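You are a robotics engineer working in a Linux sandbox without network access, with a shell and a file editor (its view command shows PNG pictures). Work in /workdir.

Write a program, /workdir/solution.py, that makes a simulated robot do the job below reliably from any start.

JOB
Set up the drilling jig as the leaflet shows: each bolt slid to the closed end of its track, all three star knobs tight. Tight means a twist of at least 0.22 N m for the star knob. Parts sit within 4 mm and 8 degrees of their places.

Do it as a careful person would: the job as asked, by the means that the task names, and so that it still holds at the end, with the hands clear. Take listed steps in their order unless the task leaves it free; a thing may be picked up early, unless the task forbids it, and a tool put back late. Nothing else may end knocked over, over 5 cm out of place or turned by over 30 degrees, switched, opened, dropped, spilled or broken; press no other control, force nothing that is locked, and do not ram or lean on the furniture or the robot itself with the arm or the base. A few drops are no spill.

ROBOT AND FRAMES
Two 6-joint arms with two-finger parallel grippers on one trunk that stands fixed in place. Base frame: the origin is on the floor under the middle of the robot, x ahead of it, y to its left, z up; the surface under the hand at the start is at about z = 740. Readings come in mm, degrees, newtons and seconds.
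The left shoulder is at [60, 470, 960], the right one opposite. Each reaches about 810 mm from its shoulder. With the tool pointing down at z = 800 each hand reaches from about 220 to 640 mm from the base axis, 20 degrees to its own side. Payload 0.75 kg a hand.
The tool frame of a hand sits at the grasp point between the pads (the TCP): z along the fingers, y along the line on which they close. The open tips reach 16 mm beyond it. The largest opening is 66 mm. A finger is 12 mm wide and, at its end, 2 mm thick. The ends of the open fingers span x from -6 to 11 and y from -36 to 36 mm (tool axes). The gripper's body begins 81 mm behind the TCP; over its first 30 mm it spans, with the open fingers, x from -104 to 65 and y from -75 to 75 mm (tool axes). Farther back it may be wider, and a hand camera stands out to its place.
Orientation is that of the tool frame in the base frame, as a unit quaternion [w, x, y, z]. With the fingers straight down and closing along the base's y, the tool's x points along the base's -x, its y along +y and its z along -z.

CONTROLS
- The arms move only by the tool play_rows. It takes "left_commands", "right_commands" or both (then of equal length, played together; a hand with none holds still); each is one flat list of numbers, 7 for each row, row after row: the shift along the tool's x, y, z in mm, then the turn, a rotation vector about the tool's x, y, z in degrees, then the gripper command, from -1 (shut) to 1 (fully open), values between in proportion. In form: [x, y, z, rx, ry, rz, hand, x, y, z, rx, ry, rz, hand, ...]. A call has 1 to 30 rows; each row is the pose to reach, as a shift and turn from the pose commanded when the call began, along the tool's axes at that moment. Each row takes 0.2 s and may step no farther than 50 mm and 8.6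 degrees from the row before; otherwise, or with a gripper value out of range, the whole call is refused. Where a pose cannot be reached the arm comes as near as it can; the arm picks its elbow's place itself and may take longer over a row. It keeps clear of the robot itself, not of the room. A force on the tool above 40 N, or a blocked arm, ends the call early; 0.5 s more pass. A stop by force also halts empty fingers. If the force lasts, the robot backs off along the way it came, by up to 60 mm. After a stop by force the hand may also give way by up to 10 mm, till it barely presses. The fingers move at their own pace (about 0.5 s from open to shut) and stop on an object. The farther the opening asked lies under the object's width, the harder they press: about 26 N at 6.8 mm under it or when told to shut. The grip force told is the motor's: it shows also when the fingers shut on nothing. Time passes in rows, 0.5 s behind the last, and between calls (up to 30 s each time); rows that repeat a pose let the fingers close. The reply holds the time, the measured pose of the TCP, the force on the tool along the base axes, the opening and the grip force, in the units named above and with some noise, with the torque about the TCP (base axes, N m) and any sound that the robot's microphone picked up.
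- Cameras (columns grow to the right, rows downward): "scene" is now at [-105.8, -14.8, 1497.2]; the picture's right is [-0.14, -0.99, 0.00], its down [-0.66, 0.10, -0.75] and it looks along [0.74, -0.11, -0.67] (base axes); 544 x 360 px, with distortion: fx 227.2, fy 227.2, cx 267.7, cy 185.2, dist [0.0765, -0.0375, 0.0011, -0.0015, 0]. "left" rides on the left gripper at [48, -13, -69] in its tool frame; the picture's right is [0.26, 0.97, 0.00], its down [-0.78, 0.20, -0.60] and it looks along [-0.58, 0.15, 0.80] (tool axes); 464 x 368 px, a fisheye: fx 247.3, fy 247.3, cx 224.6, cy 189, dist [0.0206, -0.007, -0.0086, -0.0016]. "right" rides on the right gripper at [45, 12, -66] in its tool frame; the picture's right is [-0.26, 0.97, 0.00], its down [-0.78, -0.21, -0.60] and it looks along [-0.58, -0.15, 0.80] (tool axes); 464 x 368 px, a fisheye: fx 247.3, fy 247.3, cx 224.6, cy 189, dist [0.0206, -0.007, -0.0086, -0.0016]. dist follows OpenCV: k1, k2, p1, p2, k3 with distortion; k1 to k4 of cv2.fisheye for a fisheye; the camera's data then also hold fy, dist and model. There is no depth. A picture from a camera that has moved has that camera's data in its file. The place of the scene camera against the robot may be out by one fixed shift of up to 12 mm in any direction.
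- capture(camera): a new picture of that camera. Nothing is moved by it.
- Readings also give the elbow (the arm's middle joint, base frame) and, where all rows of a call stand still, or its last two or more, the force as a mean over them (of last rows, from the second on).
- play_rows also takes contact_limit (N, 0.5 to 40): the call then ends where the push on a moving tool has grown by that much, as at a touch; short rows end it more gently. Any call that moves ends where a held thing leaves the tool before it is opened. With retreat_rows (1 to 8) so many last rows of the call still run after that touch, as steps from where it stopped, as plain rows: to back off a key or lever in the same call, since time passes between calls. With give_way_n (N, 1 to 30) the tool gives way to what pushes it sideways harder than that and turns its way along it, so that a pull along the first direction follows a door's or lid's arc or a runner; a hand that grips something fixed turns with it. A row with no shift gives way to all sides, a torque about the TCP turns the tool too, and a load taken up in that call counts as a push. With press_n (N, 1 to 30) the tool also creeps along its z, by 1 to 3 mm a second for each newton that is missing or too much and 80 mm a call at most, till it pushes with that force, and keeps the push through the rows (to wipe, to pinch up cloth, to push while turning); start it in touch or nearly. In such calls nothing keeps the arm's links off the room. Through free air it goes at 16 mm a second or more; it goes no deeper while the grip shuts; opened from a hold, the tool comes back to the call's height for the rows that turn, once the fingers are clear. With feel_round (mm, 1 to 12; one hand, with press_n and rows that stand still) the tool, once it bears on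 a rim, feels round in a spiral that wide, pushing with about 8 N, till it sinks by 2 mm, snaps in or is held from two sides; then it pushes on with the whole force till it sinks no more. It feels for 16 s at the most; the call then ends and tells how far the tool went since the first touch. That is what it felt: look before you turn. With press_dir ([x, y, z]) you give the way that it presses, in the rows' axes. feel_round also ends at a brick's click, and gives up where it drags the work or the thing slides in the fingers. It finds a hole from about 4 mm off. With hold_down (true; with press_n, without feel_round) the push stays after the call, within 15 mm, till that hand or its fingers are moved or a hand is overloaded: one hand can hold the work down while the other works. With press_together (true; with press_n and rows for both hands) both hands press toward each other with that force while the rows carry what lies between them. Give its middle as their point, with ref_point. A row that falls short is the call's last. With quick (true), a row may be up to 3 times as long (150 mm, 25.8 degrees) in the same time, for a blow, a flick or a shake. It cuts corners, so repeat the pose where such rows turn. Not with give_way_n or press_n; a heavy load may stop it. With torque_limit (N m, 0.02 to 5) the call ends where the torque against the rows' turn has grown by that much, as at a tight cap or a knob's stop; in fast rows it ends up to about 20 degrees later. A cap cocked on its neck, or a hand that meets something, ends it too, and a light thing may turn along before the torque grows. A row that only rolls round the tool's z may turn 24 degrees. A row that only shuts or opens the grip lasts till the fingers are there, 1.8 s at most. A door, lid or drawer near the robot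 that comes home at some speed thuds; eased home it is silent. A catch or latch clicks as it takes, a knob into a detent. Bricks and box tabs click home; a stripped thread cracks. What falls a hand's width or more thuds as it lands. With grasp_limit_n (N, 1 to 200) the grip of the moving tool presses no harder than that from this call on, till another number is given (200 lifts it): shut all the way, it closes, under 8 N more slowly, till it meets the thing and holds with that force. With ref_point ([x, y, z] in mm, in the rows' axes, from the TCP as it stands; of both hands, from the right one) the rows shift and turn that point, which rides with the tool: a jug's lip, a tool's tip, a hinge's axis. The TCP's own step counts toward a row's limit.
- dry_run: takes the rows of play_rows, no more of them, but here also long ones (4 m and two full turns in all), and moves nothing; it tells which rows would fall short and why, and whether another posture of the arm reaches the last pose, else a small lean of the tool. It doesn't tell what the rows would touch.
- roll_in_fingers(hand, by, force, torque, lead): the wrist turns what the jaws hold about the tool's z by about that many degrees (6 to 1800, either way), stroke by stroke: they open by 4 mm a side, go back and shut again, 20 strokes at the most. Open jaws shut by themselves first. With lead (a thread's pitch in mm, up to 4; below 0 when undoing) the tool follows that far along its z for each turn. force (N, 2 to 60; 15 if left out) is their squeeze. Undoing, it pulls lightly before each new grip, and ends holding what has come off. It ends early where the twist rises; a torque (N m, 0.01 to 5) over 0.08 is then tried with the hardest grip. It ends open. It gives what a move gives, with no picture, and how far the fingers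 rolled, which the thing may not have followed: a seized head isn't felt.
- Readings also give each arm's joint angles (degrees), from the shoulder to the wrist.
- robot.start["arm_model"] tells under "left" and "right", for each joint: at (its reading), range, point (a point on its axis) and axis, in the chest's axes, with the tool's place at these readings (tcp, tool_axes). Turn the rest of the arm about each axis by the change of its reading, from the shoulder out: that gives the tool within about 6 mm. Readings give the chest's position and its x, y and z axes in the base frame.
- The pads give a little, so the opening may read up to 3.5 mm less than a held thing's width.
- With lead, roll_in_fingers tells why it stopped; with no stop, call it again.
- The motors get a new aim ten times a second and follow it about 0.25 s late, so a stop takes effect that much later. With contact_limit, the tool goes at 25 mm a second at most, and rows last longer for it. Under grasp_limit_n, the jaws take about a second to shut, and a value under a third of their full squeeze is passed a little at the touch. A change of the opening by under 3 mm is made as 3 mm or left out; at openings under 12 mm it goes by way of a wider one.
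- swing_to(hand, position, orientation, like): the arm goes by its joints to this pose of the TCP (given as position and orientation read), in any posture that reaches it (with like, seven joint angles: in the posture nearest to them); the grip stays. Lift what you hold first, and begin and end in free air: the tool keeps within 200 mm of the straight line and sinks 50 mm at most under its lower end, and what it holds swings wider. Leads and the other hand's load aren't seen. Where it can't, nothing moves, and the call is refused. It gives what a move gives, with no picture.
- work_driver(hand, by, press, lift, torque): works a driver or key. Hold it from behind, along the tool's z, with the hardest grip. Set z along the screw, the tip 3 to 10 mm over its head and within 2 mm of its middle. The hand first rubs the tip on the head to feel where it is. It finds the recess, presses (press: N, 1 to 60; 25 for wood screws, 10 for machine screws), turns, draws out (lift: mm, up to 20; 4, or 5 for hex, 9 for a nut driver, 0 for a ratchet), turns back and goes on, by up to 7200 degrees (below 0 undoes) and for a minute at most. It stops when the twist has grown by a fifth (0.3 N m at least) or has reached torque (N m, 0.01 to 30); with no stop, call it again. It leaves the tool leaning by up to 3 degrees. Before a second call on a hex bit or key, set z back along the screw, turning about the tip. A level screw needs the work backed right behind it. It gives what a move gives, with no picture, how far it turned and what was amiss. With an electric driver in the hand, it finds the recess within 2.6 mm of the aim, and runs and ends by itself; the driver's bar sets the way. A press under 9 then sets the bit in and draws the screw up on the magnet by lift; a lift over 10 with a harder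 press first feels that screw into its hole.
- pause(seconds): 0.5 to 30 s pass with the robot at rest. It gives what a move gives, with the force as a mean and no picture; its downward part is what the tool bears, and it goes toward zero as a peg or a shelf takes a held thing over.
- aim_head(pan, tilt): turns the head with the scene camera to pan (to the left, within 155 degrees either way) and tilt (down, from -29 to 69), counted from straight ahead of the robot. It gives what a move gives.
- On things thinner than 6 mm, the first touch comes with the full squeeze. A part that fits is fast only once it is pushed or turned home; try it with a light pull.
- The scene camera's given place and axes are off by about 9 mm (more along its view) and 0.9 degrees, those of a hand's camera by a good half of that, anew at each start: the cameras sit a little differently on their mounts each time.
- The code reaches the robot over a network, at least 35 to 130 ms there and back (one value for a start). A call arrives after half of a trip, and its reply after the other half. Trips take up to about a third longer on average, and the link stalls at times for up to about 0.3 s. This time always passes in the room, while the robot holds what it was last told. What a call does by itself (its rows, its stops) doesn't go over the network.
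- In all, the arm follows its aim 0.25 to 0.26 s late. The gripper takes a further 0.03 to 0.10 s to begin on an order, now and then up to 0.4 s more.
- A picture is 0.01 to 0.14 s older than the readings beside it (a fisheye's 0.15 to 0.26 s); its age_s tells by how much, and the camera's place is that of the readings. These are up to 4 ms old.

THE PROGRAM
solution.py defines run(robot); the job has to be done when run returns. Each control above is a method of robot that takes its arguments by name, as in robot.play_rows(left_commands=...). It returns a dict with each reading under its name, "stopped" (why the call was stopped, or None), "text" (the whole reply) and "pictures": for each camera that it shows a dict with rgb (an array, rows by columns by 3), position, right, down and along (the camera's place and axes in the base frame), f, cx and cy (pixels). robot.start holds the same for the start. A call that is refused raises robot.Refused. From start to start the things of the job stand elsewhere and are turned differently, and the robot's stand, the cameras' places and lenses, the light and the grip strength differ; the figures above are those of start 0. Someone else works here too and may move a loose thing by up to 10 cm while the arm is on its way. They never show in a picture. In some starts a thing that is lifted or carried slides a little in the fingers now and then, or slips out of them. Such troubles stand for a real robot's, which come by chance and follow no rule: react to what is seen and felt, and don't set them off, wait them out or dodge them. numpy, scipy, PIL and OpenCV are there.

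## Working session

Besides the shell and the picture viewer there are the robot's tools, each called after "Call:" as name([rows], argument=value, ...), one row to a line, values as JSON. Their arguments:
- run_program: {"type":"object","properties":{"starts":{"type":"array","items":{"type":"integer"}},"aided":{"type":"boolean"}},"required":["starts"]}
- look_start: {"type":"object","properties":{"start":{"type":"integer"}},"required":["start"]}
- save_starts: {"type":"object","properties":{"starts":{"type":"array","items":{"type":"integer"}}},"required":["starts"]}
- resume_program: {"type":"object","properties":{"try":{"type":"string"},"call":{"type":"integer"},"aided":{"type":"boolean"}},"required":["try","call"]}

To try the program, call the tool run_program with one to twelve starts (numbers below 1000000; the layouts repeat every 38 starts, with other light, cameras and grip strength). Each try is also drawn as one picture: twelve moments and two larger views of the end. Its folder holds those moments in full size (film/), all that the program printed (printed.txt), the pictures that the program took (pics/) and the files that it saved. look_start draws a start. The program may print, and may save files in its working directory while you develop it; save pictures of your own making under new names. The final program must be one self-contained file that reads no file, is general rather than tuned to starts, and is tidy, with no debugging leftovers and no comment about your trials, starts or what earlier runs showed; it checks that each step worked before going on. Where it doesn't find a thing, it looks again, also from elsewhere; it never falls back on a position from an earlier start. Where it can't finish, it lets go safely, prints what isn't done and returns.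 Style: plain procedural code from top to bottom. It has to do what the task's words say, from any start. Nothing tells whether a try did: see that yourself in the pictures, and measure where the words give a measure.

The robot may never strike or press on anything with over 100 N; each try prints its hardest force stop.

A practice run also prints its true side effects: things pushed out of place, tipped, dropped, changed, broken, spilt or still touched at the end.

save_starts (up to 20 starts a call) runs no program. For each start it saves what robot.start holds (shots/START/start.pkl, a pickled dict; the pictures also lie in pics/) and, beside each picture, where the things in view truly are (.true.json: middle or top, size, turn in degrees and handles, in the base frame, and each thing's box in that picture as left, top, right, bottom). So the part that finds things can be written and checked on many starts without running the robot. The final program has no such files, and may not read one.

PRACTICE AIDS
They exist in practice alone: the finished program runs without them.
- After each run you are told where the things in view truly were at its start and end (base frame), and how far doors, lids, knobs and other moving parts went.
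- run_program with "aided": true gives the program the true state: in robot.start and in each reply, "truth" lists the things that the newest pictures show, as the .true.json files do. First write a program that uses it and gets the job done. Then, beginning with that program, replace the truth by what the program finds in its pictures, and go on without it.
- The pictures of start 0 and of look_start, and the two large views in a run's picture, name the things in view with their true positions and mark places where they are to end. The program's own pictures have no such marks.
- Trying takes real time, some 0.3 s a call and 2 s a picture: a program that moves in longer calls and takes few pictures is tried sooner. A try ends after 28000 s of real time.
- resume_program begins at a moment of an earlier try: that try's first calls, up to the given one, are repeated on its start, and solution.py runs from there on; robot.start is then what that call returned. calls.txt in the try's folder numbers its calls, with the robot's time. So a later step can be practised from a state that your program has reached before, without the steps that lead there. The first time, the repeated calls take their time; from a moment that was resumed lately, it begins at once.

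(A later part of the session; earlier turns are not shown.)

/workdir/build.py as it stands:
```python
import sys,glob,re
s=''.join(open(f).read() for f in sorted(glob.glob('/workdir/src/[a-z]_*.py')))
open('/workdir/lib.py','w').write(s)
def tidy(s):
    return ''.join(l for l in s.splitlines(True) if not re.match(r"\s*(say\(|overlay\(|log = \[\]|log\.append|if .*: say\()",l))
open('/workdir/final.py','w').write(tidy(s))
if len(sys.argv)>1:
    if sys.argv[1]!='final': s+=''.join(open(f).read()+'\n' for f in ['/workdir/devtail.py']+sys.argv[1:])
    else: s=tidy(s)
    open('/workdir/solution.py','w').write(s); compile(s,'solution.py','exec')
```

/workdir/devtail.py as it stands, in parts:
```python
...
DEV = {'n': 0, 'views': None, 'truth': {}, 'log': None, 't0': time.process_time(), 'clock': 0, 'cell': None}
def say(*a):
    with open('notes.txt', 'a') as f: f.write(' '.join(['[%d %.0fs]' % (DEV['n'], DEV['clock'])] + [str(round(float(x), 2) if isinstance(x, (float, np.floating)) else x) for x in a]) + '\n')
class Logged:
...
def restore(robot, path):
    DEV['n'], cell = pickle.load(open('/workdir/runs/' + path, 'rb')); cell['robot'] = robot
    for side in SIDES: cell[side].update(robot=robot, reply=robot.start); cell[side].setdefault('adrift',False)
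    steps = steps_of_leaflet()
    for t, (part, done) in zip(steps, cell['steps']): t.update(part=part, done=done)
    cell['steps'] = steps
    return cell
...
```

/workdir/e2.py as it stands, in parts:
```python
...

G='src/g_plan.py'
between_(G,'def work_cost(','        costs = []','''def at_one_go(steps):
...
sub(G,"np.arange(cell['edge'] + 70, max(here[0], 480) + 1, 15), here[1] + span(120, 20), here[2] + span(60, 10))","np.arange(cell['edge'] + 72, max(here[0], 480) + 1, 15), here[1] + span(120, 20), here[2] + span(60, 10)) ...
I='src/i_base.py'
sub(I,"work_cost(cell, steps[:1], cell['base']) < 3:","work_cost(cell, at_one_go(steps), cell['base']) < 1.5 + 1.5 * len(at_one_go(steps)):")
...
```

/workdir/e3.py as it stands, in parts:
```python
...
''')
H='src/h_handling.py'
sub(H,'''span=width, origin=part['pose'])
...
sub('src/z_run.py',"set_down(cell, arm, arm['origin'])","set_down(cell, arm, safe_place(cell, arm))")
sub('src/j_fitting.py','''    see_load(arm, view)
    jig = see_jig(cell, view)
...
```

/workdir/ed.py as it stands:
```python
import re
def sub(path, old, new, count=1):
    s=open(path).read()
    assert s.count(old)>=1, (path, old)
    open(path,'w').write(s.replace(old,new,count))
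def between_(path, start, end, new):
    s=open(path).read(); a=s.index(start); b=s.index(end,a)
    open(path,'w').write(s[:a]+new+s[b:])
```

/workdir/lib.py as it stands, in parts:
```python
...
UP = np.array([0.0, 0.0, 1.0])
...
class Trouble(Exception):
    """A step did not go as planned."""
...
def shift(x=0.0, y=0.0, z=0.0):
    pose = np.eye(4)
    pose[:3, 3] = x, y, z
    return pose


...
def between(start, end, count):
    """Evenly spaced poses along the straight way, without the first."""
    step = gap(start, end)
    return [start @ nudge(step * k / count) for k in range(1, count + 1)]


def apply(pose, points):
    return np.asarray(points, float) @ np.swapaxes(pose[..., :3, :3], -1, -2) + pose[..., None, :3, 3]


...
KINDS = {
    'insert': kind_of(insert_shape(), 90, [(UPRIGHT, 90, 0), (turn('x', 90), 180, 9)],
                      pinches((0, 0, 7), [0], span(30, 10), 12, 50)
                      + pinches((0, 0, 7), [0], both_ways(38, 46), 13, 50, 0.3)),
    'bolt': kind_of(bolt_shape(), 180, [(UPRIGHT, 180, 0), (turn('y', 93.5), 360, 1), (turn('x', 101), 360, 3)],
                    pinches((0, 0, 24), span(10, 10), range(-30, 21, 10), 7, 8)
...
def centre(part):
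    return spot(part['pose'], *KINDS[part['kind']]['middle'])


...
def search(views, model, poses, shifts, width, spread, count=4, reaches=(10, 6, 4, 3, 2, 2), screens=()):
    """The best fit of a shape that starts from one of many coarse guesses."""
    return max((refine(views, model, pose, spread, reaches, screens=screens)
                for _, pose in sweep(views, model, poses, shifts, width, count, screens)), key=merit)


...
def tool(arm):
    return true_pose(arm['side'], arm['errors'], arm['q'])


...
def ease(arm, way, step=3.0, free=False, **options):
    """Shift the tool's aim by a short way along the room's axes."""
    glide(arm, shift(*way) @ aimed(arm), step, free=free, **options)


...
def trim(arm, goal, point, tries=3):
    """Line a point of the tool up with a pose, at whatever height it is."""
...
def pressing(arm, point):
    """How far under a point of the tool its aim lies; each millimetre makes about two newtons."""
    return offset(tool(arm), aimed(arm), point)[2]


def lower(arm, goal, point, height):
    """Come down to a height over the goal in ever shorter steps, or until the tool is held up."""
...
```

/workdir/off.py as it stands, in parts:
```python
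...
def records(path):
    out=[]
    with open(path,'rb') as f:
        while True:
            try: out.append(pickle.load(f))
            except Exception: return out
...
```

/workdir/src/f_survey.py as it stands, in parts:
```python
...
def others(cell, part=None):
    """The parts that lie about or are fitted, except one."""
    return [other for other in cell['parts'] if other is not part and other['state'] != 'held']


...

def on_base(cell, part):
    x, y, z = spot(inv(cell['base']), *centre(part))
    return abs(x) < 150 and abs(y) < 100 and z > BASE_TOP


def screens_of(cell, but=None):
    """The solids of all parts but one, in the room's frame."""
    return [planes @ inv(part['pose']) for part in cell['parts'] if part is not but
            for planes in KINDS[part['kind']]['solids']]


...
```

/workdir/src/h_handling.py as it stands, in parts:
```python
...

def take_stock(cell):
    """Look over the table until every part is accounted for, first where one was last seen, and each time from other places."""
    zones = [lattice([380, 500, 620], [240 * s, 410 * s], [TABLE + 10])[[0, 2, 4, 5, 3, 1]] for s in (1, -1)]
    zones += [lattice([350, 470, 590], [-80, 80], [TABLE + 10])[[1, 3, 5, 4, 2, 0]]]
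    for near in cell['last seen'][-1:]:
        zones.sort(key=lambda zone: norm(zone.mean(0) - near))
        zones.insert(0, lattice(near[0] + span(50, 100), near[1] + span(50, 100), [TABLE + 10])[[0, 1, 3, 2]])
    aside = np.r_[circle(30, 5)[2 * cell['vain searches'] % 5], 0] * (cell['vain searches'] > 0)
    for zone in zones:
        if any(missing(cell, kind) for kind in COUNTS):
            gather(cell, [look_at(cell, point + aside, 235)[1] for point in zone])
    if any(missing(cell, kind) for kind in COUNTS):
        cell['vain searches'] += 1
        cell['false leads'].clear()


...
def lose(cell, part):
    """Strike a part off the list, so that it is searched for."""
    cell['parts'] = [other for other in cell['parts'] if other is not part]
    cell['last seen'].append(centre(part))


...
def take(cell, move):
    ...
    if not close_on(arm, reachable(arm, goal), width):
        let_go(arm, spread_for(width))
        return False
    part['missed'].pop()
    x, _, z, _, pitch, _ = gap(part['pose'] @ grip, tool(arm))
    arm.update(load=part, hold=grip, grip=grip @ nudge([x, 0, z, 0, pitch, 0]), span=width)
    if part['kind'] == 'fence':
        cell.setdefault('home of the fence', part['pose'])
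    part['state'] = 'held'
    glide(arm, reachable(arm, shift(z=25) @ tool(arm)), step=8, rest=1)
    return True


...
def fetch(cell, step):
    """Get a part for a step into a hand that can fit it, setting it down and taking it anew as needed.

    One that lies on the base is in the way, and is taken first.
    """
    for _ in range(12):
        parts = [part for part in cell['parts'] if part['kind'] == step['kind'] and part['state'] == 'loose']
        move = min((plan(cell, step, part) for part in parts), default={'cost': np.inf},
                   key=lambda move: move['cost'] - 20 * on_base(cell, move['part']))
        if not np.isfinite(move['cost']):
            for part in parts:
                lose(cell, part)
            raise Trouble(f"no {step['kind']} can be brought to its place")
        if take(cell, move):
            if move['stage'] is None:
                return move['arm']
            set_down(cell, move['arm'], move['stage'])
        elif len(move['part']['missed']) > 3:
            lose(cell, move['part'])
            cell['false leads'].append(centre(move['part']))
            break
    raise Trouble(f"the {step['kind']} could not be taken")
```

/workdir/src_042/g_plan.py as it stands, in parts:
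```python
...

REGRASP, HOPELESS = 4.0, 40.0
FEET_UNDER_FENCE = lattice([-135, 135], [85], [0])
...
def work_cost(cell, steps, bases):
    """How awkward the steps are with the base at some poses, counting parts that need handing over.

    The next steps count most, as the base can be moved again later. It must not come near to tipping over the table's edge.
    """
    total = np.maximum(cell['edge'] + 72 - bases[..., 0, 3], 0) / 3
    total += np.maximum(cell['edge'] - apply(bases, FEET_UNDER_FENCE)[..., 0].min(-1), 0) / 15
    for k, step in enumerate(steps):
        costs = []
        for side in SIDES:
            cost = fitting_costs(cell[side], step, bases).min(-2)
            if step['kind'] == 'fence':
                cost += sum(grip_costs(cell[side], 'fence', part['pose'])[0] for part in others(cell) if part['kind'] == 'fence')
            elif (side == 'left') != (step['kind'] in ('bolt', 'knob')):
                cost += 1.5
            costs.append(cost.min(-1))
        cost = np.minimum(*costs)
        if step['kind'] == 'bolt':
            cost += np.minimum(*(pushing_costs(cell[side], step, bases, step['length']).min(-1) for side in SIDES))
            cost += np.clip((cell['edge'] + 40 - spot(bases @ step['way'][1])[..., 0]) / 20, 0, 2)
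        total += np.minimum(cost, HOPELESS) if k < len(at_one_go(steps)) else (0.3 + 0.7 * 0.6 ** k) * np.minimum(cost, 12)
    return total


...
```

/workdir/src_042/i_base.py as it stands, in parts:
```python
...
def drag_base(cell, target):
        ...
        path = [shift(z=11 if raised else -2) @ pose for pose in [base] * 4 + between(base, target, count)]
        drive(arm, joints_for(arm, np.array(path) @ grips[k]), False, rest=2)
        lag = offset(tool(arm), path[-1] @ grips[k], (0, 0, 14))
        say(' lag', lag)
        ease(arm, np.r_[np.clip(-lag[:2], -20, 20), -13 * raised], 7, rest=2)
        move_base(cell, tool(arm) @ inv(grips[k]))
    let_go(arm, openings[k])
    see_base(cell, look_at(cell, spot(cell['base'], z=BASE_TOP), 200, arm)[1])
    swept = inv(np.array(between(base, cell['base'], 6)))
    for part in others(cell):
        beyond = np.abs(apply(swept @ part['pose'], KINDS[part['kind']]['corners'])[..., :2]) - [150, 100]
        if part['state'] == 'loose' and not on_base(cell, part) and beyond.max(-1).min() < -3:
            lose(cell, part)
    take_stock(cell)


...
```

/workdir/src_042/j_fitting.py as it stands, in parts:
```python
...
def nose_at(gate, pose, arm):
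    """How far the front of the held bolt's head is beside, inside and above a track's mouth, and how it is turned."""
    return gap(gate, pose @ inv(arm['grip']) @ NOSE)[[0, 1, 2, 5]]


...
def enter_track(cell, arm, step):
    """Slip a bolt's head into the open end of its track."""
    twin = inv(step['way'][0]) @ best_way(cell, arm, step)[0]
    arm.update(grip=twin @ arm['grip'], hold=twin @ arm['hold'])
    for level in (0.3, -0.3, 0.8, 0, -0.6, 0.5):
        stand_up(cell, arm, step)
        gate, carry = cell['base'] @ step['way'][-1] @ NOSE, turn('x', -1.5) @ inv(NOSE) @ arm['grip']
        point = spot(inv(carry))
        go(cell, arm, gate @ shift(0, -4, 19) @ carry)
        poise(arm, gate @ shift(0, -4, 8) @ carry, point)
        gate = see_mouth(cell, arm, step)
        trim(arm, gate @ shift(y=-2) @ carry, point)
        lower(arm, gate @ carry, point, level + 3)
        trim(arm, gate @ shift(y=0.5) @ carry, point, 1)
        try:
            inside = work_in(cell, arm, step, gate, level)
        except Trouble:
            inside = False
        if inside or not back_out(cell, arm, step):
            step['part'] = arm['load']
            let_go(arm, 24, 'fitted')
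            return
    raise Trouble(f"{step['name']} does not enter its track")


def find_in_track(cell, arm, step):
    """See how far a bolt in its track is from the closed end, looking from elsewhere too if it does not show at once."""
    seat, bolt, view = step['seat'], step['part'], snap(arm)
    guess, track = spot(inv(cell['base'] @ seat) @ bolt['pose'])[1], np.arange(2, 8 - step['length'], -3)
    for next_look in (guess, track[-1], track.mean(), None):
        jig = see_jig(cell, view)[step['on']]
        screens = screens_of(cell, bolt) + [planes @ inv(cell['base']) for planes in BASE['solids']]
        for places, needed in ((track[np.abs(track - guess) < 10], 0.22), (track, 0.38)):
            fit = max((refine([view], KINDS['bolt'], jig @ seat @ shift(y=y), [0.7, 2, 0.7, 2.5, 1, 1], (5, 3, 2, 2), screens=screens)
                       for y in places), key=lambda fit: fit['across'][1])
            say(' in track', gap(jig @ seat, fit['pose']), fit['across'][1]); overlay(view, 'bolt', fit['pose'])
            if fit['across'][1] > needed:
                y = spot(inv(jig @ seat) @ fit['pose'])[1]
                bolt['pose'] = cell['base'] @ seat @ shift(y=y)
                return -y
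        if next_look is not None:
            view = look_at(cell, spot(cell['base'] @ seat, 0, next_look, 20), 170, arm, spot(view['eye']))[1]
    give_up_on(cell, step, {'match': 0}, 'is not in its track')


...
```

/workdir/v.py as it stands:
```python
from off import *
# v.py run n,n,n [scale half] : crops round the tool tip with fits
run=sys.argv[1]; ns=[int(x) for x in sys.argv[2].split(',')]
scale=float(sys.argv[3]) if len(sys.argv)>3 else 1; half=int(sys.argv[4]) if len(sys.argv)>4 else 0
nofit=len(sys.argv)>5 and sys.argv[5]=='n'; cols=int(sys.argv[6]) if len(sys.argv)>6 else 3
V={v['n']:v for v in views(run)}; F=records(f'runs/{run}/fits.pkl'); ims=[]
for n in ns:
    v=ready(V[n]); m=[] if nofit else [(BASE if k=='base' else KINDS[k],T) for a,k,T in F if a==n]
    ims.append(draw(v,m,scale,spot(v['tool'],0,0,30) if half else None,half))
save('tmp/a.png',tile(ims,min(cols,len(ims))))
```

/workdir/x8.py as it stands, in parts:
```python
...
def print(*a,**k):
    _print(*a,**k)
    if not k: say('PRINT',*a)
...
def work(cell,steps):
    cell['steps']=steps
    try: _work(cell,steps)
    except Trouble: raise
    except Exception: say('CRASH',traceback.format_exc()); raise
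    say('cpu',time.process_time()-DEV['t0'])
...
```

View /workdir/tmp/a.png

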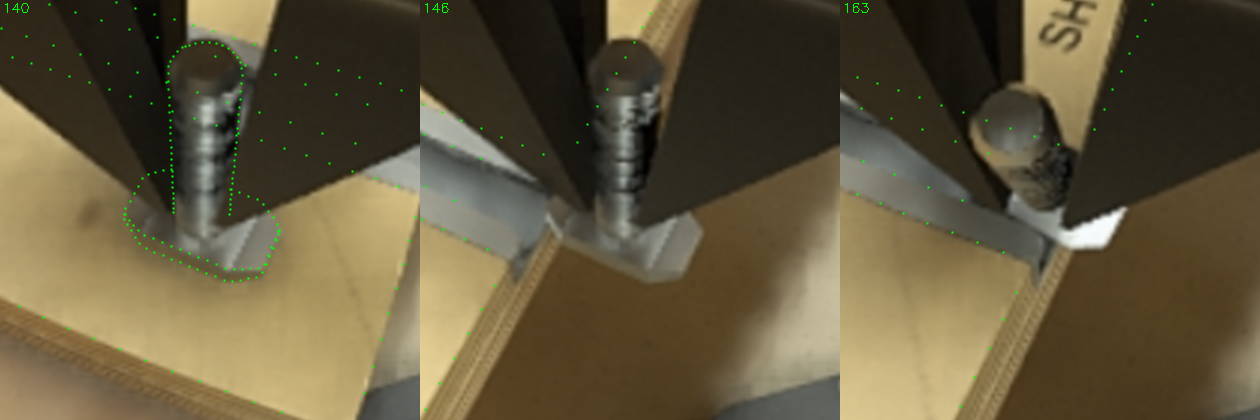

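```bash
cd /workdir; grep -n "" runs/042_start95/notes.txt | awk -F'[][ ]' '$2>=335 && $2<=480' | grep -v " base \[" | cut -c1-330; python - <<'E'
import sys; sys.path.insert(0,'/workdir')
from off import *
for run,a,b in (('042_start92',144,156),('042_start95',350,368)):
  R=records('/workdir/runs/%s/log.pkl'%run)
  for n,name,k,r in R:
    if a<=n<=b:
        s='left' if 'left_commands' in k else 'right'
        print(n,name,*([s,np.array(r[s+'_position']),np.array(r[s+'_ft_force']),r[s+'_width'],len(k.get(s+'_commands',[]))//7,np.array(k[s+'_commands'][-7:])] if name=='play_rows' else []))
E
```

```text
111:[337 560s]  load bolt w 6.2 moved [-0.2 -0.2  0.1  0.   1.   0.7] m 0.29
114:[348 570s]  stood [ 1.4  1.1 -0.  -0.2 -0.1  1.9] 0.53 w 44.3
116:[353 574s]  stood [-2.5  1.6  0.  -0.  -0.  -1. ] 0.28 w 6.2
117:[353 574s]  yerr -0.25 tilt 0 at [ 0.1  0.  14.4] lean 9.09 elbow 77.25 head 2.2
119:[388 624s]  FEED -2.0/10.6(2.5,6.2) 0.7/5.7(1.6,7.3) 2.2/4.8(1.6,7.0) 2.4/4.6(2.3,7.3) 2.4/4.2(1.6,7.3) 2.6/4.0(0.5,7.3) 2.8/3.8(2.0,7.3) 3.5/4.0(1.6,7.3) 3.6/4.1(1.8,7.3) 3.9/4.1(1.3,7.3) 3.9/3.9(1.0,7.3) 4.3/4.0(0.9,7.3) 4.5/4.0(1.4,7.3) 4.6/4.1(-0.4,7.3) 4.9/3.9(1.2,7.3) 4.9/3.9(1.8,7.3) 4.8/4.0(-0.5,7.0) 4.8/4.0(1.8,7.3)
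121:[389 624s]  NOSE [-2.1  6.4  1.6 -0.7]
122:[413 664s]  FEED 6.4/1.6(1.4,7.0) 5.0/1.7(-1.0,7.0) 5.0/1.7(0.6,7.0) 5.2/1.7(0.4,7.0) 5.1/1.6(1.0,7.0) 5.2/1.6(0.1,7.0) 5.1/1.5(0.6,7.0) 5.1/1.4(0.6,7.0) 5.4/1.6(2.0,7.0) 5.4/1.5(0.3,7.0) 5.5/1.6(0.3,7.0) 5.6/1.5(0.3,7.0) 5.7/1.5(0.1,7.0) 6.0/1.5(-0.5,7.0) 6.1/1.4(0.2,7.0) 6.5/1.6(1.7,7.0) 6.4/1.4(-0.6,7.0) 6.8/1.6(0.9,7.3) 
124:[414 664s]  NOSE [-2.2 12.6  1.6 -0.3]
125:[422 678s]  FOLLOW 12.6/1.6(2.2,7.3) 11.7/1.6(2.2,7.3) 12.7/1.7(2.5,7.3) 14.3/1.7(3.1,7.3) 15.4/1.7(2.9,7.3) 16.4/1.5(2.8,7.3) 17.3/1.4(3.4,7.3) 18.0/1.7(2.8,7.3)
127:[423 678s]  NOSE [-1.   8.8  1.7 -0.5]
128:[424 680s]   <play_rows> stopped in row 4 (left hand): the force on the tool passed its limit at 42 N (the readings are from after the stop) 
130:[430 688s]  BACK [-0.4 -4.6  3.7  0.8]
131:[433 692s]  load bolt w 6.2 moved [-0. -0.  0.  0.  0.  0.] m 0.1
134:[448 707s]  stood [  2.1   0.8  -0.    0.1  -0.1 -10.4] 0.46 w 44.3
136:[453 712s]  stood [-4.2  1.6 -0.  -0.   0.  -1. ] 0.34 w 6.2
137:[453 712s]  yerr -0.63 tilt 1 at [ 0.7  0.3 21.1] lean 9.25 elbow 75.07 head -10.94
139:[476 744s]  FEED -1.6/2.8(1.6,6.2) -0.8/1.9(2.5,7.3) -0.1/1.5(0.5,7.3) 0.2/1.2(1.9,7.3) 0.8/0.4(2.1,7.3) 0.8/0.2(1.6,7.3) 1.7/-0.1(1.4,7.3) 3.7/-0.3(0.2,7.3) 5.2/-0.8(1.0,7.3) 7.4/-0.8(0.8,7.3) 9.0/-0.3(0.8,7.3) 10.7/-1.0(2.3,7.0) 10.8/-1.4(2.0,7.3) 12.4/-1.3(1.4,7.3)
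141:[477 744s]  NOSE [-1.9  2.3  1.4 -2.6]
144 play_rows left [275.   92.5 800.5] [ 0.7 -1.6  3.3] 6.1 4 [-0.4  0.1  9.1  0.1 -0.   0.2 -1. ]
145 play_rows left [274.5  92.6 800.1] [ 0.4 -1.3  2.2] 6.1 1 [ 1.2 -1.1 -0.   0.3  0.3 -0.4 -1. ]
146 capture
147 play_rows left [273.2  94.6 800. ] [ 1.4 -1.9  0.6] 6.1 1 [ 1.1  0.9 -0.  -0.3  0.3  0.1 -1. ]
148 play_rows left [274.2  95.3 799. ] [0.1 0.  1.3] 6.1 1 [-1.7  2.  -0.  -0.6 -0.5  0.1 -1. ]
149 play_rows left [275.6  95.1 799. ] [-1.6  2.4  2.2] 6.1 1 [-1.8  0.8 -0.  -0.2 -0.5 -0.2 -1. ]
150 play_rows left [277.3  93.6 797.5] [-0.2  0.2  3.7] 6.1 1 [-0.   0.1  2.5  0.  -0.   0.2 -1. ]
151 play_rows left [277.7  93.  797. ] [-0.2  1.3  4.6] 6.1 1 [-0.   0.   2.2  0.  -0.   0.  -1. ]
152 play_rows left [277.7  92.9 796.9] [-0.7  1.3  6.2] 6.1 1 [-0.   0.   1.9  0.  -0.   0.  -1. ]
153 play_rows left [277.7  92.7 796.9] [-1.6  2.8 10.2] 6.1 1 [-0.   0.   1.9  0.  -0.   0.  -1. ]
154 play_rows left [277.7  92.6 796.8] [-3.8  5.5  8.1] 6.1 1 [ 1.6  0.2 -0.  -0.1  0.4 -0.1 -1. ]
155 play_rows left [277.3  95.4 792. ] [0.1 0.4 4.3] 7.2 5 [ 0.8  1.7  1.2 -0.5  0.2 -0.1 -1. ]
156 play_rows left [277.9  95.  791. ] [-2.   1.4  3.8] 7.2 5 [-0.9  2.   0.8 -0.6 -0.3 -0.2 -1. ]
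350 play_rows left [468.7 135.3 793.5] [-1.5  1.1  1.9] 44.3 1 [ 0.2  2.2 -0.  -0.6  0.1  0.1  0.3]
351 play_rows left [467.1 136.7 793.5] [-6.8  4.4  0.7] 44.3 1 [ 0.8 -1.2 -0.   0.4  0.2  0.5  0.3]
352 play_rows left [467.3 137.  793.5] [-3.1  0.9  1.1] 6.2 1 [ 0.  0.  0.  0.  0.  0. -1.]
353 capture
354 play_rows left [462.5 118.3 794.9] [-8.3  6.1  1.6] 6.2 4 [-21.5  -4.4  -0.   -0.6  -0.5   1.1  -1. ]
355 play_rows left [465.6 115.4 798. ] [ 1.4 -0.9 -4.3] 6.2 2 [ -7.6   7.4 -16.9  -2.   -1.5   0.5  -1. ]
356 play_rows left [466.4 114.2 793.5] [-6.3  5.7  7.1] 6.2 4 [ 7.7 -7.2 25.6  1.5  1.1 -0.1 -1. ]
357 play_rows left [466.3 114.2 793.5] [-4.5  2.4  5. ] 6.2 1 [ 2.2 -2.2 -0.   0.6  0.6  0.1 -1. ]
358 capture
359 play_rows left [463.6 114.6 793.3] [-1.2  0.5  4.1] 6.2 1 [-0.9 -4.4 -0.1  1.3 -0.3 -0.6 -1. ]
360 play_rows left [462.2 115.  793.3] [ 1.2 -0.5  3.9] 6.2 1 [ 0.  -2.4 -0.   0.7  0.  -0.2 -1. ]
361 play_rows left [461.2 114.8 793.1] [0.8 0.1 4.4] 6.2 1 [-0.3 -0.9 -0.   0.3 -0.1 -0.4 -1. ]
362 play_rows left [461.2 114.7 793. ] [0.  2.1 8.2] 6.2 1 [ 0.2  0.2  2.5 -0.1 -0.1  0.2 -1. ]
363 play_rows left [461.3 114.5 792.9] [-0.9  0.4 10.2] 6.2 1 [ 0.4 -0.1  2.5  0.  -0.   0.  -1. ]
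364 play_rows left [461.2 114.3 792.9] [ 2.9 -0.7  8.6] 6.2 1 [ 0.6 -2.5 -0.   0.7  0.2  0.2 -1. ]
365 play_rows left [458.7 114.9 787.9] [ 3.5 -2.4  4.1] 7.3 5 [-0.2 -0.   1.2 -0.  -0.1  0.3 -1. ]
366 play_rows left [457.3 114.6 786.9] [ 1.3 -1.3  5.5] 7.0 5 [-0.4 -0.9  1.2  0.2 -0.2 -0.1 -1. ]
367 play_rows left [457.1 114.6 786.7] [ 0.2 -0.6  6.9] 7.3 5 [-0.2 -0.9  1.2  0.3 -0.1 -0.  -1. ]
368 play_rows left [457.1 114.5 786.2] [-1.2  2.7  8.2] 7.3 5 [ 0.2 -0.3  1.2  0.1  0.  -0.  -1. ]
```

```bash
cd /workdir; python - <<'E'
import re,glob,numpy as np
rows=[]
for f in sorted(glob.glob('runs/04[012]*/notes.txt')):
    L=open(f).read().splitlines(); st=[]
    for k,l in enumerate(L):
        m=re.search(r'\[(\d+) \d+s\]  stood \[(.*)\] (\S+) w (\S+)',l)
        if m:
            g=np.array(m[2].split(),float)
            if float(m[4])<20: rows.append((g[0],g[1],float(m[3]),st[-1][0],st[-1][1],f[5:-10],st[-1][2],int(m[1])))
            else: st.append((g[0],float(m[3]),int(m[1])))
a=np.array([r[:5] for r in rows]); np.set_printoptions(precision=2,suppress=True)
print(len(a)); print(np.percentile(a,[0,5,25,50,75,95,100],axis=0))
for r in rows:
    if abs(r[0])>1.3 or r[2]<0.36: print(r[5:],np.array(r[:5]))
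E
python v.py 042_start95 348,353,448,453 3 70 y 4
```

```text
114
[[-4.2  -2.9   0.23 -6.4   0.34]
 [-1.73 -1.9   0.34 -2.    0.47]
 [-0.7  -0.8   0.44 -0.6   0.55]
 [-0.1   0.    0.52  0.3   0.62]
 [ 0.3   0.7   0.62  1.08  0.67]
 [ 1.4   1.9   0.68  2.5   0.72]
 [ 2.7   2.7   0.78  3.3   0.77]]
('040_start28', 730, 735) [-1.7   0.7   0.39  2.2   0.58]
('040_start30', 567, 572) [-1.    0.    0.33 -1.1   0.53]
('040_start31', 120, 124) [-1.5  -0.4   0.47 -1.5   0.71]
('040_start31', 182, 187) [-0.2   0.1   0.35  0.6   0.77]
('040_start33', 131, 136) [1.4  0.1  0.51 1.   0.59]
('040_start35', 703, 708) [-1.6  -0.    0.42  2.1   0.52]
('040_start55', 133, 138) [ 1.8   0.3   0.43 -2.    0.54]
('041_start77', 243, 248) [1.7  0.2  0.44 1.8  0.65]
('041_start80', 734, 739) [-1.8   0.    0.32  2.    0.66]
('041_start83', 197, 202) [-1.9  -1.4   0.46  1.1   0.47]
('041_start89', 544, 549) [0.3  0.9  0.33 2.5  0.71]
('042_start82', 148, 153) [ 2.7  -0.9   0.57  0.5   0.53]
('042_start84', 134, 137) [ 2.    0.7   0.48 -1.4   0.66]
('042_start85', 325, 330) [ 1.8   1.8   0.6  -2.4   0.73]
('042_start86', 134, 137) [ 0.    0.2   0.33 -1.5   0.55]
('042_start86', 813, 818) [-1.9   1.8   0.34  0.5   0.56]
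('042_start95', 247, 252) [-0.    2.1   0.34  1.8   0.51]
('042_start95', 348, 353) [-2.5   1.6   0.28  1.4   0.53]
('042_start95', 448, 453) [-4.2   1.6   0.34  2.1   0.46]
('042_start95', 957, 962) [ 0.5   0.1   0.23 -4.9   0.34]
('042_start98', 306, 311) [ 1.4   1.3   0.51 -2.8   0.7 ]
('042_start98', 376, 381) [-2.3   1.    0.53  2.8   0.62]
```

View /workdir/tmp/a.png

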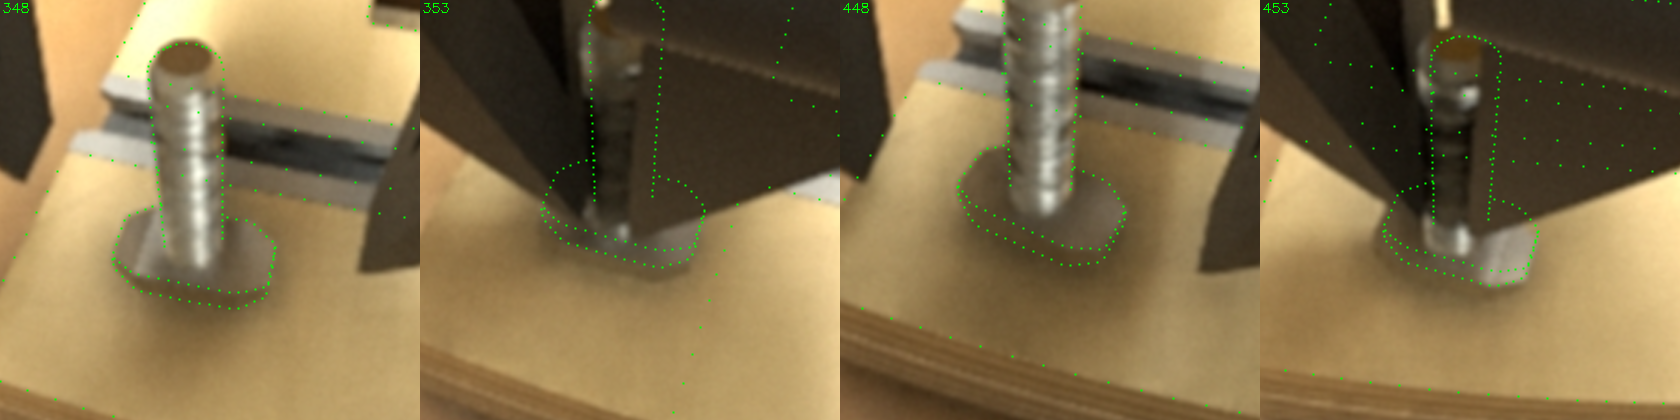

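```bash
cd /workdir; python - <<'E'
from ed import *
sub('src/j_fitting.py','''        trim(arm, gate @ shift(y=-2) @ carry, point)
        lower(arm, gate @ carry, point, level + 3)
''','''        for back in (2.5, 6):
            trim(arm, gate @ shift(y=-back) @ carry, point)
            lower(arm, gate @ carry, point, level + 3)
            if nose_at(gate, tool(arm), arm)[2] < level + 4.5:
                break
            say(' HELD UP', nose_at(gate, tool(arm), arm))
            ease(arm, -(1 - pressing(arm, point)) * UP * (back < 6))
''')
sub('src/j_fitting.py',"ease(arm, -(1 - pressing(arm, point)) * UP * (back < 6))","ease(arm, pressing(arm, point) * UP)")
sub('src/j_fitting.py',"""    for next_look in (guess, track[-1], track.mean(), None):""","""    for next_look, least in ((guess, 0.22), (track[-1], 0.28), (track.mean(), 0.28), (None, 0.25)):""")
sub('src/j_fitting.py',"< 10], 0.22), (track, 0.38))","< 10], least), (track, 0.38))")
E
grep -n "PRINT\|STEP\|take \|true\|parts\|drag\|<" runs/041_start77/notes.txt | cut -c1-220 | sed -n 1,75p
```

```text
2:[39 89s] parts fe 0.65 kn 0.71 kn 0.71 kn 0.63 bo 0.65 bo 0.56 bo 0.54
3:[52 114s] parts fe 0.65 kn 0.71 kn 0.71 kn 0.63 bo 0.65 bo 0.56 bo 0.54 st 0.70 in 0.58
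5:[52 114s] drag [555.   81.6 740. ] -90.09 -> [411.   81.6 740. ] -110.09
9:[69 151s]  dragged to [407.5  86.6 740. ] -108.31
12:[69 151s] STEP the insert
13:[69 151s] take insert right cost 4.08 grip 2 lean 6.35 to (array([409.,  20., 766.]), 0)
17:[81 179s] take insert left cost 0.04 grip 3 lean 0.0 to None
49:[124 231s]    true insert [ 20 -43  20] 0 0;
51:[124 231s] STEP the first bolt
52:[124 231s] take bolt left cost 0.0 grip 9 lean 0.28 to None
76:[185 305s]    true insert [ 20 -42  20] 0 0; bolt [-100   67   38] 0 0;
78:[185 305s] STEP the second bolt
79:[185 305s] take bolt left cost 0.6 grip 3 lean 0.4 to None
87:[203 333s] PRINT Trouble: the bolt has fallen over
90:[208 347s] STEP the first bolt
94:[211 357s]    true insert [ 20 -42  20] 0 0; bolt [-100   67   38] 0 0; bolt [ 99 -59  31] 23 94;
96:[211 357s] STEP the second bolt
97:[211 357s] take bolt left cost 0.59 grip 3 lean 0.81 to None
100:[215 366s] PRINT Trouble: a bolt is not where it was
102:[225 380s] parts fe 0.65 kn 0.71 kn 0.71 kn 0.63 bo 0.64 bo 0.54 st 0.70 in 0.81 bo 0.38
104:[225 380s] STEP the first bolt
108:[227 385s]    true insert [ 20 -42  20] 0 0; bolt [-100   67   38] 0 0; bolt [ 99 -59  31] 23 94;
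110:[227 385s] STEP the second bolt
111:[227 385s] take bolt left cost 0.62 grip 3 lean 1.36 to None
135:[295 474s]    true insert [ 20 -42  20] 0 0; bolt [-100   67   38] 0 0; bolt [ 75 120   5] -167 93; bolt [99 69 38] 0 0;
137:[295 474s] STEP the fence
138:[295 474s] take fence right cost 1.61 grip 7 lean 29.46 to None
180:[354 547s]    true insert [ 20 -42  20] 0 0; fence [-1 48 42] 0 0; bolt [-100   67   38] 0 0; bolt [ 75 120   5] -167 93; bolt [99 69 38] 0 0;
182:[354 547s] STEP the first knob
187:[356 550s] take knob left cost 9.77 grip 7 lean 39.81 to (array([ 379., -160.,  749.]), 0)
191:[371 581s] take knob right cost 2.13 grip 0 lean 0.0 to None
248:[455 721s]   <play_rows> stopped in row 20 (right hand): the torque grew by the amount asked 
259:[463 738s]    true insert [ 19 -42  20] 0 0; fence [ 0 48 42] -1 0; bolt [-99  69  38] 0 0; bolt [101  68  39] -7 0; knob [101  68  62] -153 0;
261:[463 738s] STEP the second knob
262:[463 738s] take knob left cost 0.0 grip 0 lean 0.71 to None
326:[554 896s]   <play_rows> stopped in row 3 (left hand): the torque grew by the amount asked 
336:[562 908s]    true insert [ 21 -42  20] 0 0; fence [ 0 48 42] 0 0; bolt [-99  68  39] -6 0; bolt [ 60 129   5] -162 93; bolt [100  68  39] -6 0; knob [-99  68  62] 79 0; knob [100  68  62] -152 0;
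338:[562 908s] STEP the third bolt
339:[562 908s] take bolt right cost 12.42 grip 73 lean 3.98 to (array([ 422.5, -200.3,  755.4]), 94)
342:[566 922s] take bolt right cost 14.9 grip 92 lean 9.0 to (array([ 376.4, -165. ,  760.5]), 101)
345:[573 935s] take bolt right cost 14.9 grip 91 lean 9.01 to (array([ 376.4, -165. ,  760.5]), 101)
348:[583 951s] take bolt right cost 14.97 grip 90 lean 10.99 to (array([ 376.4, -165. ,  760.5]), 101)
351:[593 968s] take bolt right cost 15.2 grip 89 lean 10.99 to (array([ 376.4, -165. ,  760.5]), 101)
354:[602 984s] PRINT Trouble: the bolt could not be taken
357:[616 1012s] parts fe 0.75 kn 0.81 kn 0.82 kn 0.63 bo 0.64 bo 0.55 st 0.70 in 0.81 bo 0.41
359:[616 1012s] STEP the third bolt
360:[616 1012s] take bolt left cost 13.48 grip 73 lean 1.66 to (array([495.5, 370.3, 755.4]), 94)
363:[623 1024s] take bolt left cost 13.8 grip 71 lean 18.48 to (array([495.5, 370.3, 755.4]), 94)
366:[631 1036s] take bolt left cost 14.01 grip 75 lean 16.48 to (array([495.5, 370.3, 755.4]), 94)
369:[639 1047s] take bolt left cost 14.34 grip 76 lean 16.5 to (array([495.5, 370.3, 755.4]), 94)
372:[642 1055s] take bolt left cost 4.61 grip 5 lean 19.95 to None
375:[644 1060s] take bolt left cost 11.47 grip 68 lean 38.5 to (array([499., 390., 749.]), 0)
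378:[646 1064s] take bolt left cost 14.62 grip 76 lean 16.57 to (array([495.5, 370.3, 755.4]), 94)
381:[654 1078s] PRINT Trouble: the bolt could not be taken
384:[669 1115s] parts fe 0.75 kn 0.81 kn 0.82 kn 0.63 bo 0.64 bo 0.55 st 0.70 in 0.81 bo 0.23
386:[669 1115s] STEP the third bolt
387:[669 1115s] take bolt right cost 8.75 grip 66 lean 44.89 to (array([ 419., -220.,  749.]), 0)
390:[672 1129s] take bolt right cost 11.46 grip 64 lean 51.48 to (array([ 419., -220.,  749.]), 0)
393:[674 1134s] take bolt left cost 13.73 grip 73 lean 3.42 to (array([384.3, 172.8, 772.4]), 94)
396:[678 1146s] take bolt left cost 16.92 grip 91 lean 9.02 to (array([381.6, 175. , 777.5]), 101)
400:[688 1164s] take bolt left cost 16.95 grip 89 lean 10.98 to (array([381.6, 175. , 777.5]), 101)
403:[696 1174s] take bolt left cost 17.49 grip 92 lean 9.0 to (array([381.6, 175. , 777.5]), 101)
406:[703 1188s] take bolt left cost 18.91 grip 91 lean 9.01 to (array([381.6, 175. , 777.5]), 101)
409:[706 1196s] take bolt left cost 13.73 grip 73 lean 3.47 to (array([384.3, 172.8, 772.4]), 94)
412:[713 1206s] PRINT Trouble: the bolt could not be taken
415:[725 1221s] parts fe 0.75 kn 0.81 kn 0.82 kn 0.63 bo 0.64 bo 0.55 st 0.70 in 0.81 bo 0.32
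417:[725 1221s] STEP the third bolt
418:[725 1221s] take bolt left cost 11.78 grip 84 lean 44.89 to (array([499., 390., 749.]), 0)
421:[732 1238s] take bolt left cost 11.93 grip 82 lean 53.01 to (array([499., 390., 749.]), 0)
424:[739 1247s] take bolt left cost 13.84 grip 84 lean 46.01 to (array([499., 390., 749.]), 0)
427:[746 1257s] take bolt left cost 13.94 grip 82 lean 53.0 to (array([499., 390., 749.]), 0)
430:[753 1266s] PRINT Trouble: the bolt could not be taken
433:[767 1296s] parts fe 0.75 kn 0.81 kn 0.82 kn 0.63 bo 0.64 bo 0.55 st 0.70 in 0.81 bo 0.23
435:[767 1296s] STEP the third bolt
436:[767 1296s] take bolt right cost 15.61 grip 89 lean 11.45 to (array([ 366.4, -135. ,  760.5]), 101)
```

```bash
cd /workdir; python - <<'E'
from ed import *
sub('src/c_vision.py' if 'def on_base' in open('src/c_vision.py').read() else 'src/f_survey.py','''def screens_of(''','''def gap_to_base(bases, part):
    """How far a part lies outside the base's outline, with the base at one pose or at many."""
    return (np.abs(apply(inv(bases) @ part['pose'], KINDS[part['kind']]['corners'])[..., :2]) - [150, 100]).max(-1).min(-1)


def screens_of(''')
between_('src/i_base.py',"    swept = inv(","    take_stock(cell)",'''    swept = np.array(between(base, cell['base'], 6))
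    for part in others(cell):
        if part['state'] == 'loose' and not on_base(cell, part) and gap_to_base(swept, part).min() < -3:
            lose(cell, part)
''')
sub('src/g_plan.py','''    for k, step in enumerate(steps):
        costs = []''','''    total += sum(np.maximum(55 - gap_to_base(bases, part), 0) / 2 for part in others(cell) if part.get('hemmed in'))
    for k, step in enumerate(steps):
        costs = []''')
sub('src/g_plan.py',"It must not come near to tipping over the table's edge.","It must not come near to tipping over the table's edge,\n    nor stay close beside a part that it hems in.")
sub('src/g_plan.py',"REGRASP, HOPELESS = 4.0, 40.0","REGRASP, CRAMPED, HOPELESS = 4.0, 10.5, 40.0")
sub('src/h_handling.py',"    part['state'] = 'held'\n","    part.update({'state': 'held', 'hemmed in': False})\n")
sub('src/h_handling.py','''        if not np.isfinite(move['cost']):
''','''        part = move.get('part')
        if part and move['cost'] > CRAMPED and not (part.get('hemmed in') or on_base(cell, part)) and gap_to_base(cell['base'], part) < 30:
            part['hemmed in'] = True
            raise Trouble(f"the {step['kind']} lies too near the base")
        if not np.isfinite(move['cost']):
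''')
sub('src/h_handling.py','''        elif len(move['part']['missed']) > 3:
            lose(cell, move['part'])
            cell['false leads'].append(centre(move['part']))''','''        elif len(part['missed']) > 3:
            lose(cell, part)
            cell['false leads'].append(centre(part))''')
E
cat > x9.py <<'E'
_run2=run
def run(robot):
    t=robot.start['clock']
    if t<5: return _run2(robot)
    L=Logged(robot); DEV['clock']=t
    cell=restore(L,'041_start77/ck_562.pkl')
    for _ in range(6):
        try: work(cell,cell['steps']); break
        except Trouble as e: say('TROUBLE',e)
    say('END')
E
python build.py x8.py x9.py; grep -n "" runs/041_start77/notes.txt | awk -F'[][ ]' '$2>=562 && $2<=584' | cut -c1-200; grep -h "^\[.*take " runs/04[012]*/notes.txt | awk '$7>8{print $4,$7}' | sort | uniq -c | awk '{printf "%s %s; ",$2,$3}'
```

```text
336:[562 908s]    true insert [ 21 -42  20] 0 0; fence [ 0 48 42] 0 0; bolt [-99  68  39] -6 0; bolt [ 60 129   5] -162 93; bolt [100  68  39] -6 0; knob [-99  68  62] 79 0; knob [100  68  62] -152 0;
337:[562 908s] checkpoint 562 cpu 59
338:[562 908s] STEP the third bolt
339:[562 908s] take bolt right cost 12.42 grip 73 lean 3.98 to (array([ 422.5, -200.3,  755.4]), 94)
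340:[566 922s]  loose bolt True [302.6  15.4 774.6] moved [ -7.9  -9.2   9.3 -45.7  55.4  70.1] m 0.35 tilt 101.0
341:[566 922s]  took False w 27.5
342:[566 922s] take bolt right cost 14.9 grip 92 lean 9.0 to (array([ 376.4, -165. ,  760.5]), 101)
343:[568 927s]  loose bolt True [310.3  16.2 773.8] moved [-5.1 -2.  -6.3 -0.   2.9 -0.6] m 0.36 tilt 100.99
344:[573 935s]  took False w 27.9
345:[573 935s] take bolt right cost 14.9 grip 91 lean 9.01 to (array([ 376.4, -165. ,  760.5]), 101)
346:[576 943s]  loose bolt True [315.   11.8 773.2] moved [ 1.4 -1.8 -5.8 -0.   2.4 -0.5] m 0.22 tilt 100.99
347:[583 951s]  took False w 27.9
348:[583 951s] take bolt right cost 14.97 grip 90 lean 10.99 to (array([ 376.4, -165. ,  760.5]), 101)
bolt 10.72; bolt 11.46; bolt 11.47; bolt 11.78; bolt 11.93; bolt 12.08; bolt 12.23; bolt 12.37; bolt 12.42; bolt 12.49; bolt 12.61; bolt 12.62; bolt 12.72; bolt 12.74; bolt 12.88; bolt 12.9; bolt 12.95; bolt 12.96; bolt 13.43; bolt 13.48; bolt 13.73; bolt 13.8; bolt 13.82; bolt 13.84; bolt 13.94; bolt 14.01; bolt 14.23; bolt 14.34; bolt 14.62; bolt 14.86; bolt 14.9; bolt 14.97; bolt 15.08; bolt 15.09; bolt 15.11; bolt 15.12; bolt 15.13; bolt 15.14; bolt 15.18; bolt 15.2; bolt 15.42; bolt 15.61; bolt 16.62; bolt 16.81; bolt 16.86; bolt 16.92; bolt 16.95; bolt 17.12; bolt 17.13; bolt 17.41; bolt 17.49; bolt 18.62; bolt 18.87; bolt 18.91; bolt 19.11; bolt 19.12; bolt 19.13; bolt 19.43; bolt 20.63; bolt 20.88; bolt 21.12; bolt 21.13; bolt 21.42; bolt 22.63; bolt 22.88; bolt 23.11; bolt 23.12; bolt 23.13; bolt 23.42; bolt 24.63; bolt 24.87; bolt 25.12; bolt 25.13; bolt 25.36; bolt 25.42; bolt 26.63; bolt 26.88; bolt 27.12; bolt 27.13; bolt 27.42; bolt 28.63; bolt 28.88; bolt 29.12; bolt 29.13; bolt 29.42; bolt 30.63; bolt 30.89; bolt 30.96; bolt 31.11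; bolt 31.12; bolt 31.13; bolt 31.16; bolt 31.28; bolt 31.5; bolt 31.93; bolt 32.63; bolt 32.87; bolt 32.96; bolt 33.11; bolt 33.12; bolt 33.13; bolt 33.47; bolt 34.63; bolt 34.96; bolt 35.11; bolt 35.12; bolt 35.13; bolt 35.44; bolt 35.92; bolt 36.63; bolt 36.84; bolt 36.88; bolt 36.96; bolt 37.11; bolt 37.12; bolt 37.47; bolt 37.95; bolt 38.29; bolt 38.63; bolt 38.88; bolt 39.1; bolt 39.11; bolt 39.12; bolt 39.21; bolt 39.44; bolt 40.39; bolt 40.63; bolt 40.9; bolt 40.96; bolt 41.11; bolt 41.12; bolt 41.44; bolt 42.63; bolt 42.96; bolt 43.12; bolt 43.47; bolt 44.63; bolt 44.96; bolt 45.45; bolt 46.63; bolt 46.96; bolt 8.7; bolt 8.75; bolt 9.0; bolt 9.06; bolt 9.07; bolt 9.86; fence 9.39; knob 10.26; knob 10.42; knob 11.68; knob 13.07; knob 15.08; knob 15.16; knob 15.29; knob 15.49; knob 15.96; knob 16.4; knob 16.52; knob 16.62; knob 17.52; knob 20.09; knob 22.19; knob 29.28; knob 8.01; knob 8.07; knob 8.11; knob 8.25; knob 8.35; knob 8.38; knob 8.89; knob 9.06; knob 9.09; knob 9.14; knob 9.2; knob 9.46; knob 9.5; knob 9.77; knob 9.88; stop 10.06; stop 10.77; stop 22.04; stop 8.26; stop 8.32; stop 8.36; stop 8.42; stop 8.51; stop 8.74; 
```

```bash
cd /workdir; cat > x9.py <<'E'
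_run2=run
def run(robot):
    t=robot.start['clock']
    if t<5: return _run2(robot)
    L=Logged(robot); DEV['clock']=t
    cell=restore(L,'041_start77/ck_562.pkl')
    for p in others(cell):
        if p['kind']=='bolt' and p['state']=='loose': lose(cell,p)
    for _ in range(6):
        try: work(cell,cell['steps']); break
        except Trouble as e: say('TROUBLE',e)
    say('END')
E
python build.py x8.py x9.py; sed -n 560,564p runs/041_start77/calls.txt | cut -c1-150
```

```text
560 905.1 s play_rows
561 905.2 s capture
562 907.5 s play_rows
563 914.4 s play_rows
564 916.8 s play_rows
```

Call:
resume_program(try="041_start77", call=562, aided=true)

```text
start 77: the program ran to its end; ended at 1245 s after 167 calls; force stops 0; side effects: none; picture: runs/043_start77/film.png
truly, at the start (base frame, mm): jig base middle [555.0, 80.0, 753.0], turned -90.0 degrees; backing insert middle [445.0, -380.0, 745.0], turned 4.0 degrees; jig fence middle [500.0, -169.0, 765.0], turned -180.0 degrees; fence stop middle [516.0, -295.0, 760.0], turned 159.0 degrees; track bolt middle [411.0, 339.0, 769.0], turned -32.0 degrees; track bolt middle [456.0, 385.0, 769.0], turned 45.0 degrees; track bolt middle [590.0, 323.0, 769.0], turned -90.0 degrees; star knob middle [442.0, 292.0, 767.0], turned 83.0 degrees; star knob middle [515.0, 398.0, 767.0], turned 90.0 degrees; star knob middle [574.0, 396.0, 767.0], turned 67.0 degrees; knob board middle [515.0, 360.0, 744.0], turned -90.0 degrees; fence board middle [500.0, -220.0, 761.0], turned -90.0 degrees
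truly, at the end (base frame, mm): jig base middle [470.0, 143.0, 753.0], turned -159.0 degrees; backing insert middle [436.0, 175.0, 760.0], turned -159.0 degrees; jig fence middle [488.0, 98.0, 782.0], turned -159.0 degrees; fence stop middle [517.0, -296.0, 760.0], turned 159.0 degrees; track bolt middle [483.0, 197.0, 771.0], turned 59.0 degrees; star knob middle [471.0, 327.0, 767.0], turned 84.0 degrees; star knob middle [588.0, 116.0, 802.0], turned -79.0 degrees; star knob middle [401.0, 43.0, 802.0], turned 50.0 degrees; knob board middle [538.0, 382.0, 744.0], turned -95.0 degrees; leaflet middle [816.0, 156.0, 873.0], turned -87.0 degrees; fence board middle [501.0, -221.0, 761.0], turned -90.0 degrees
```

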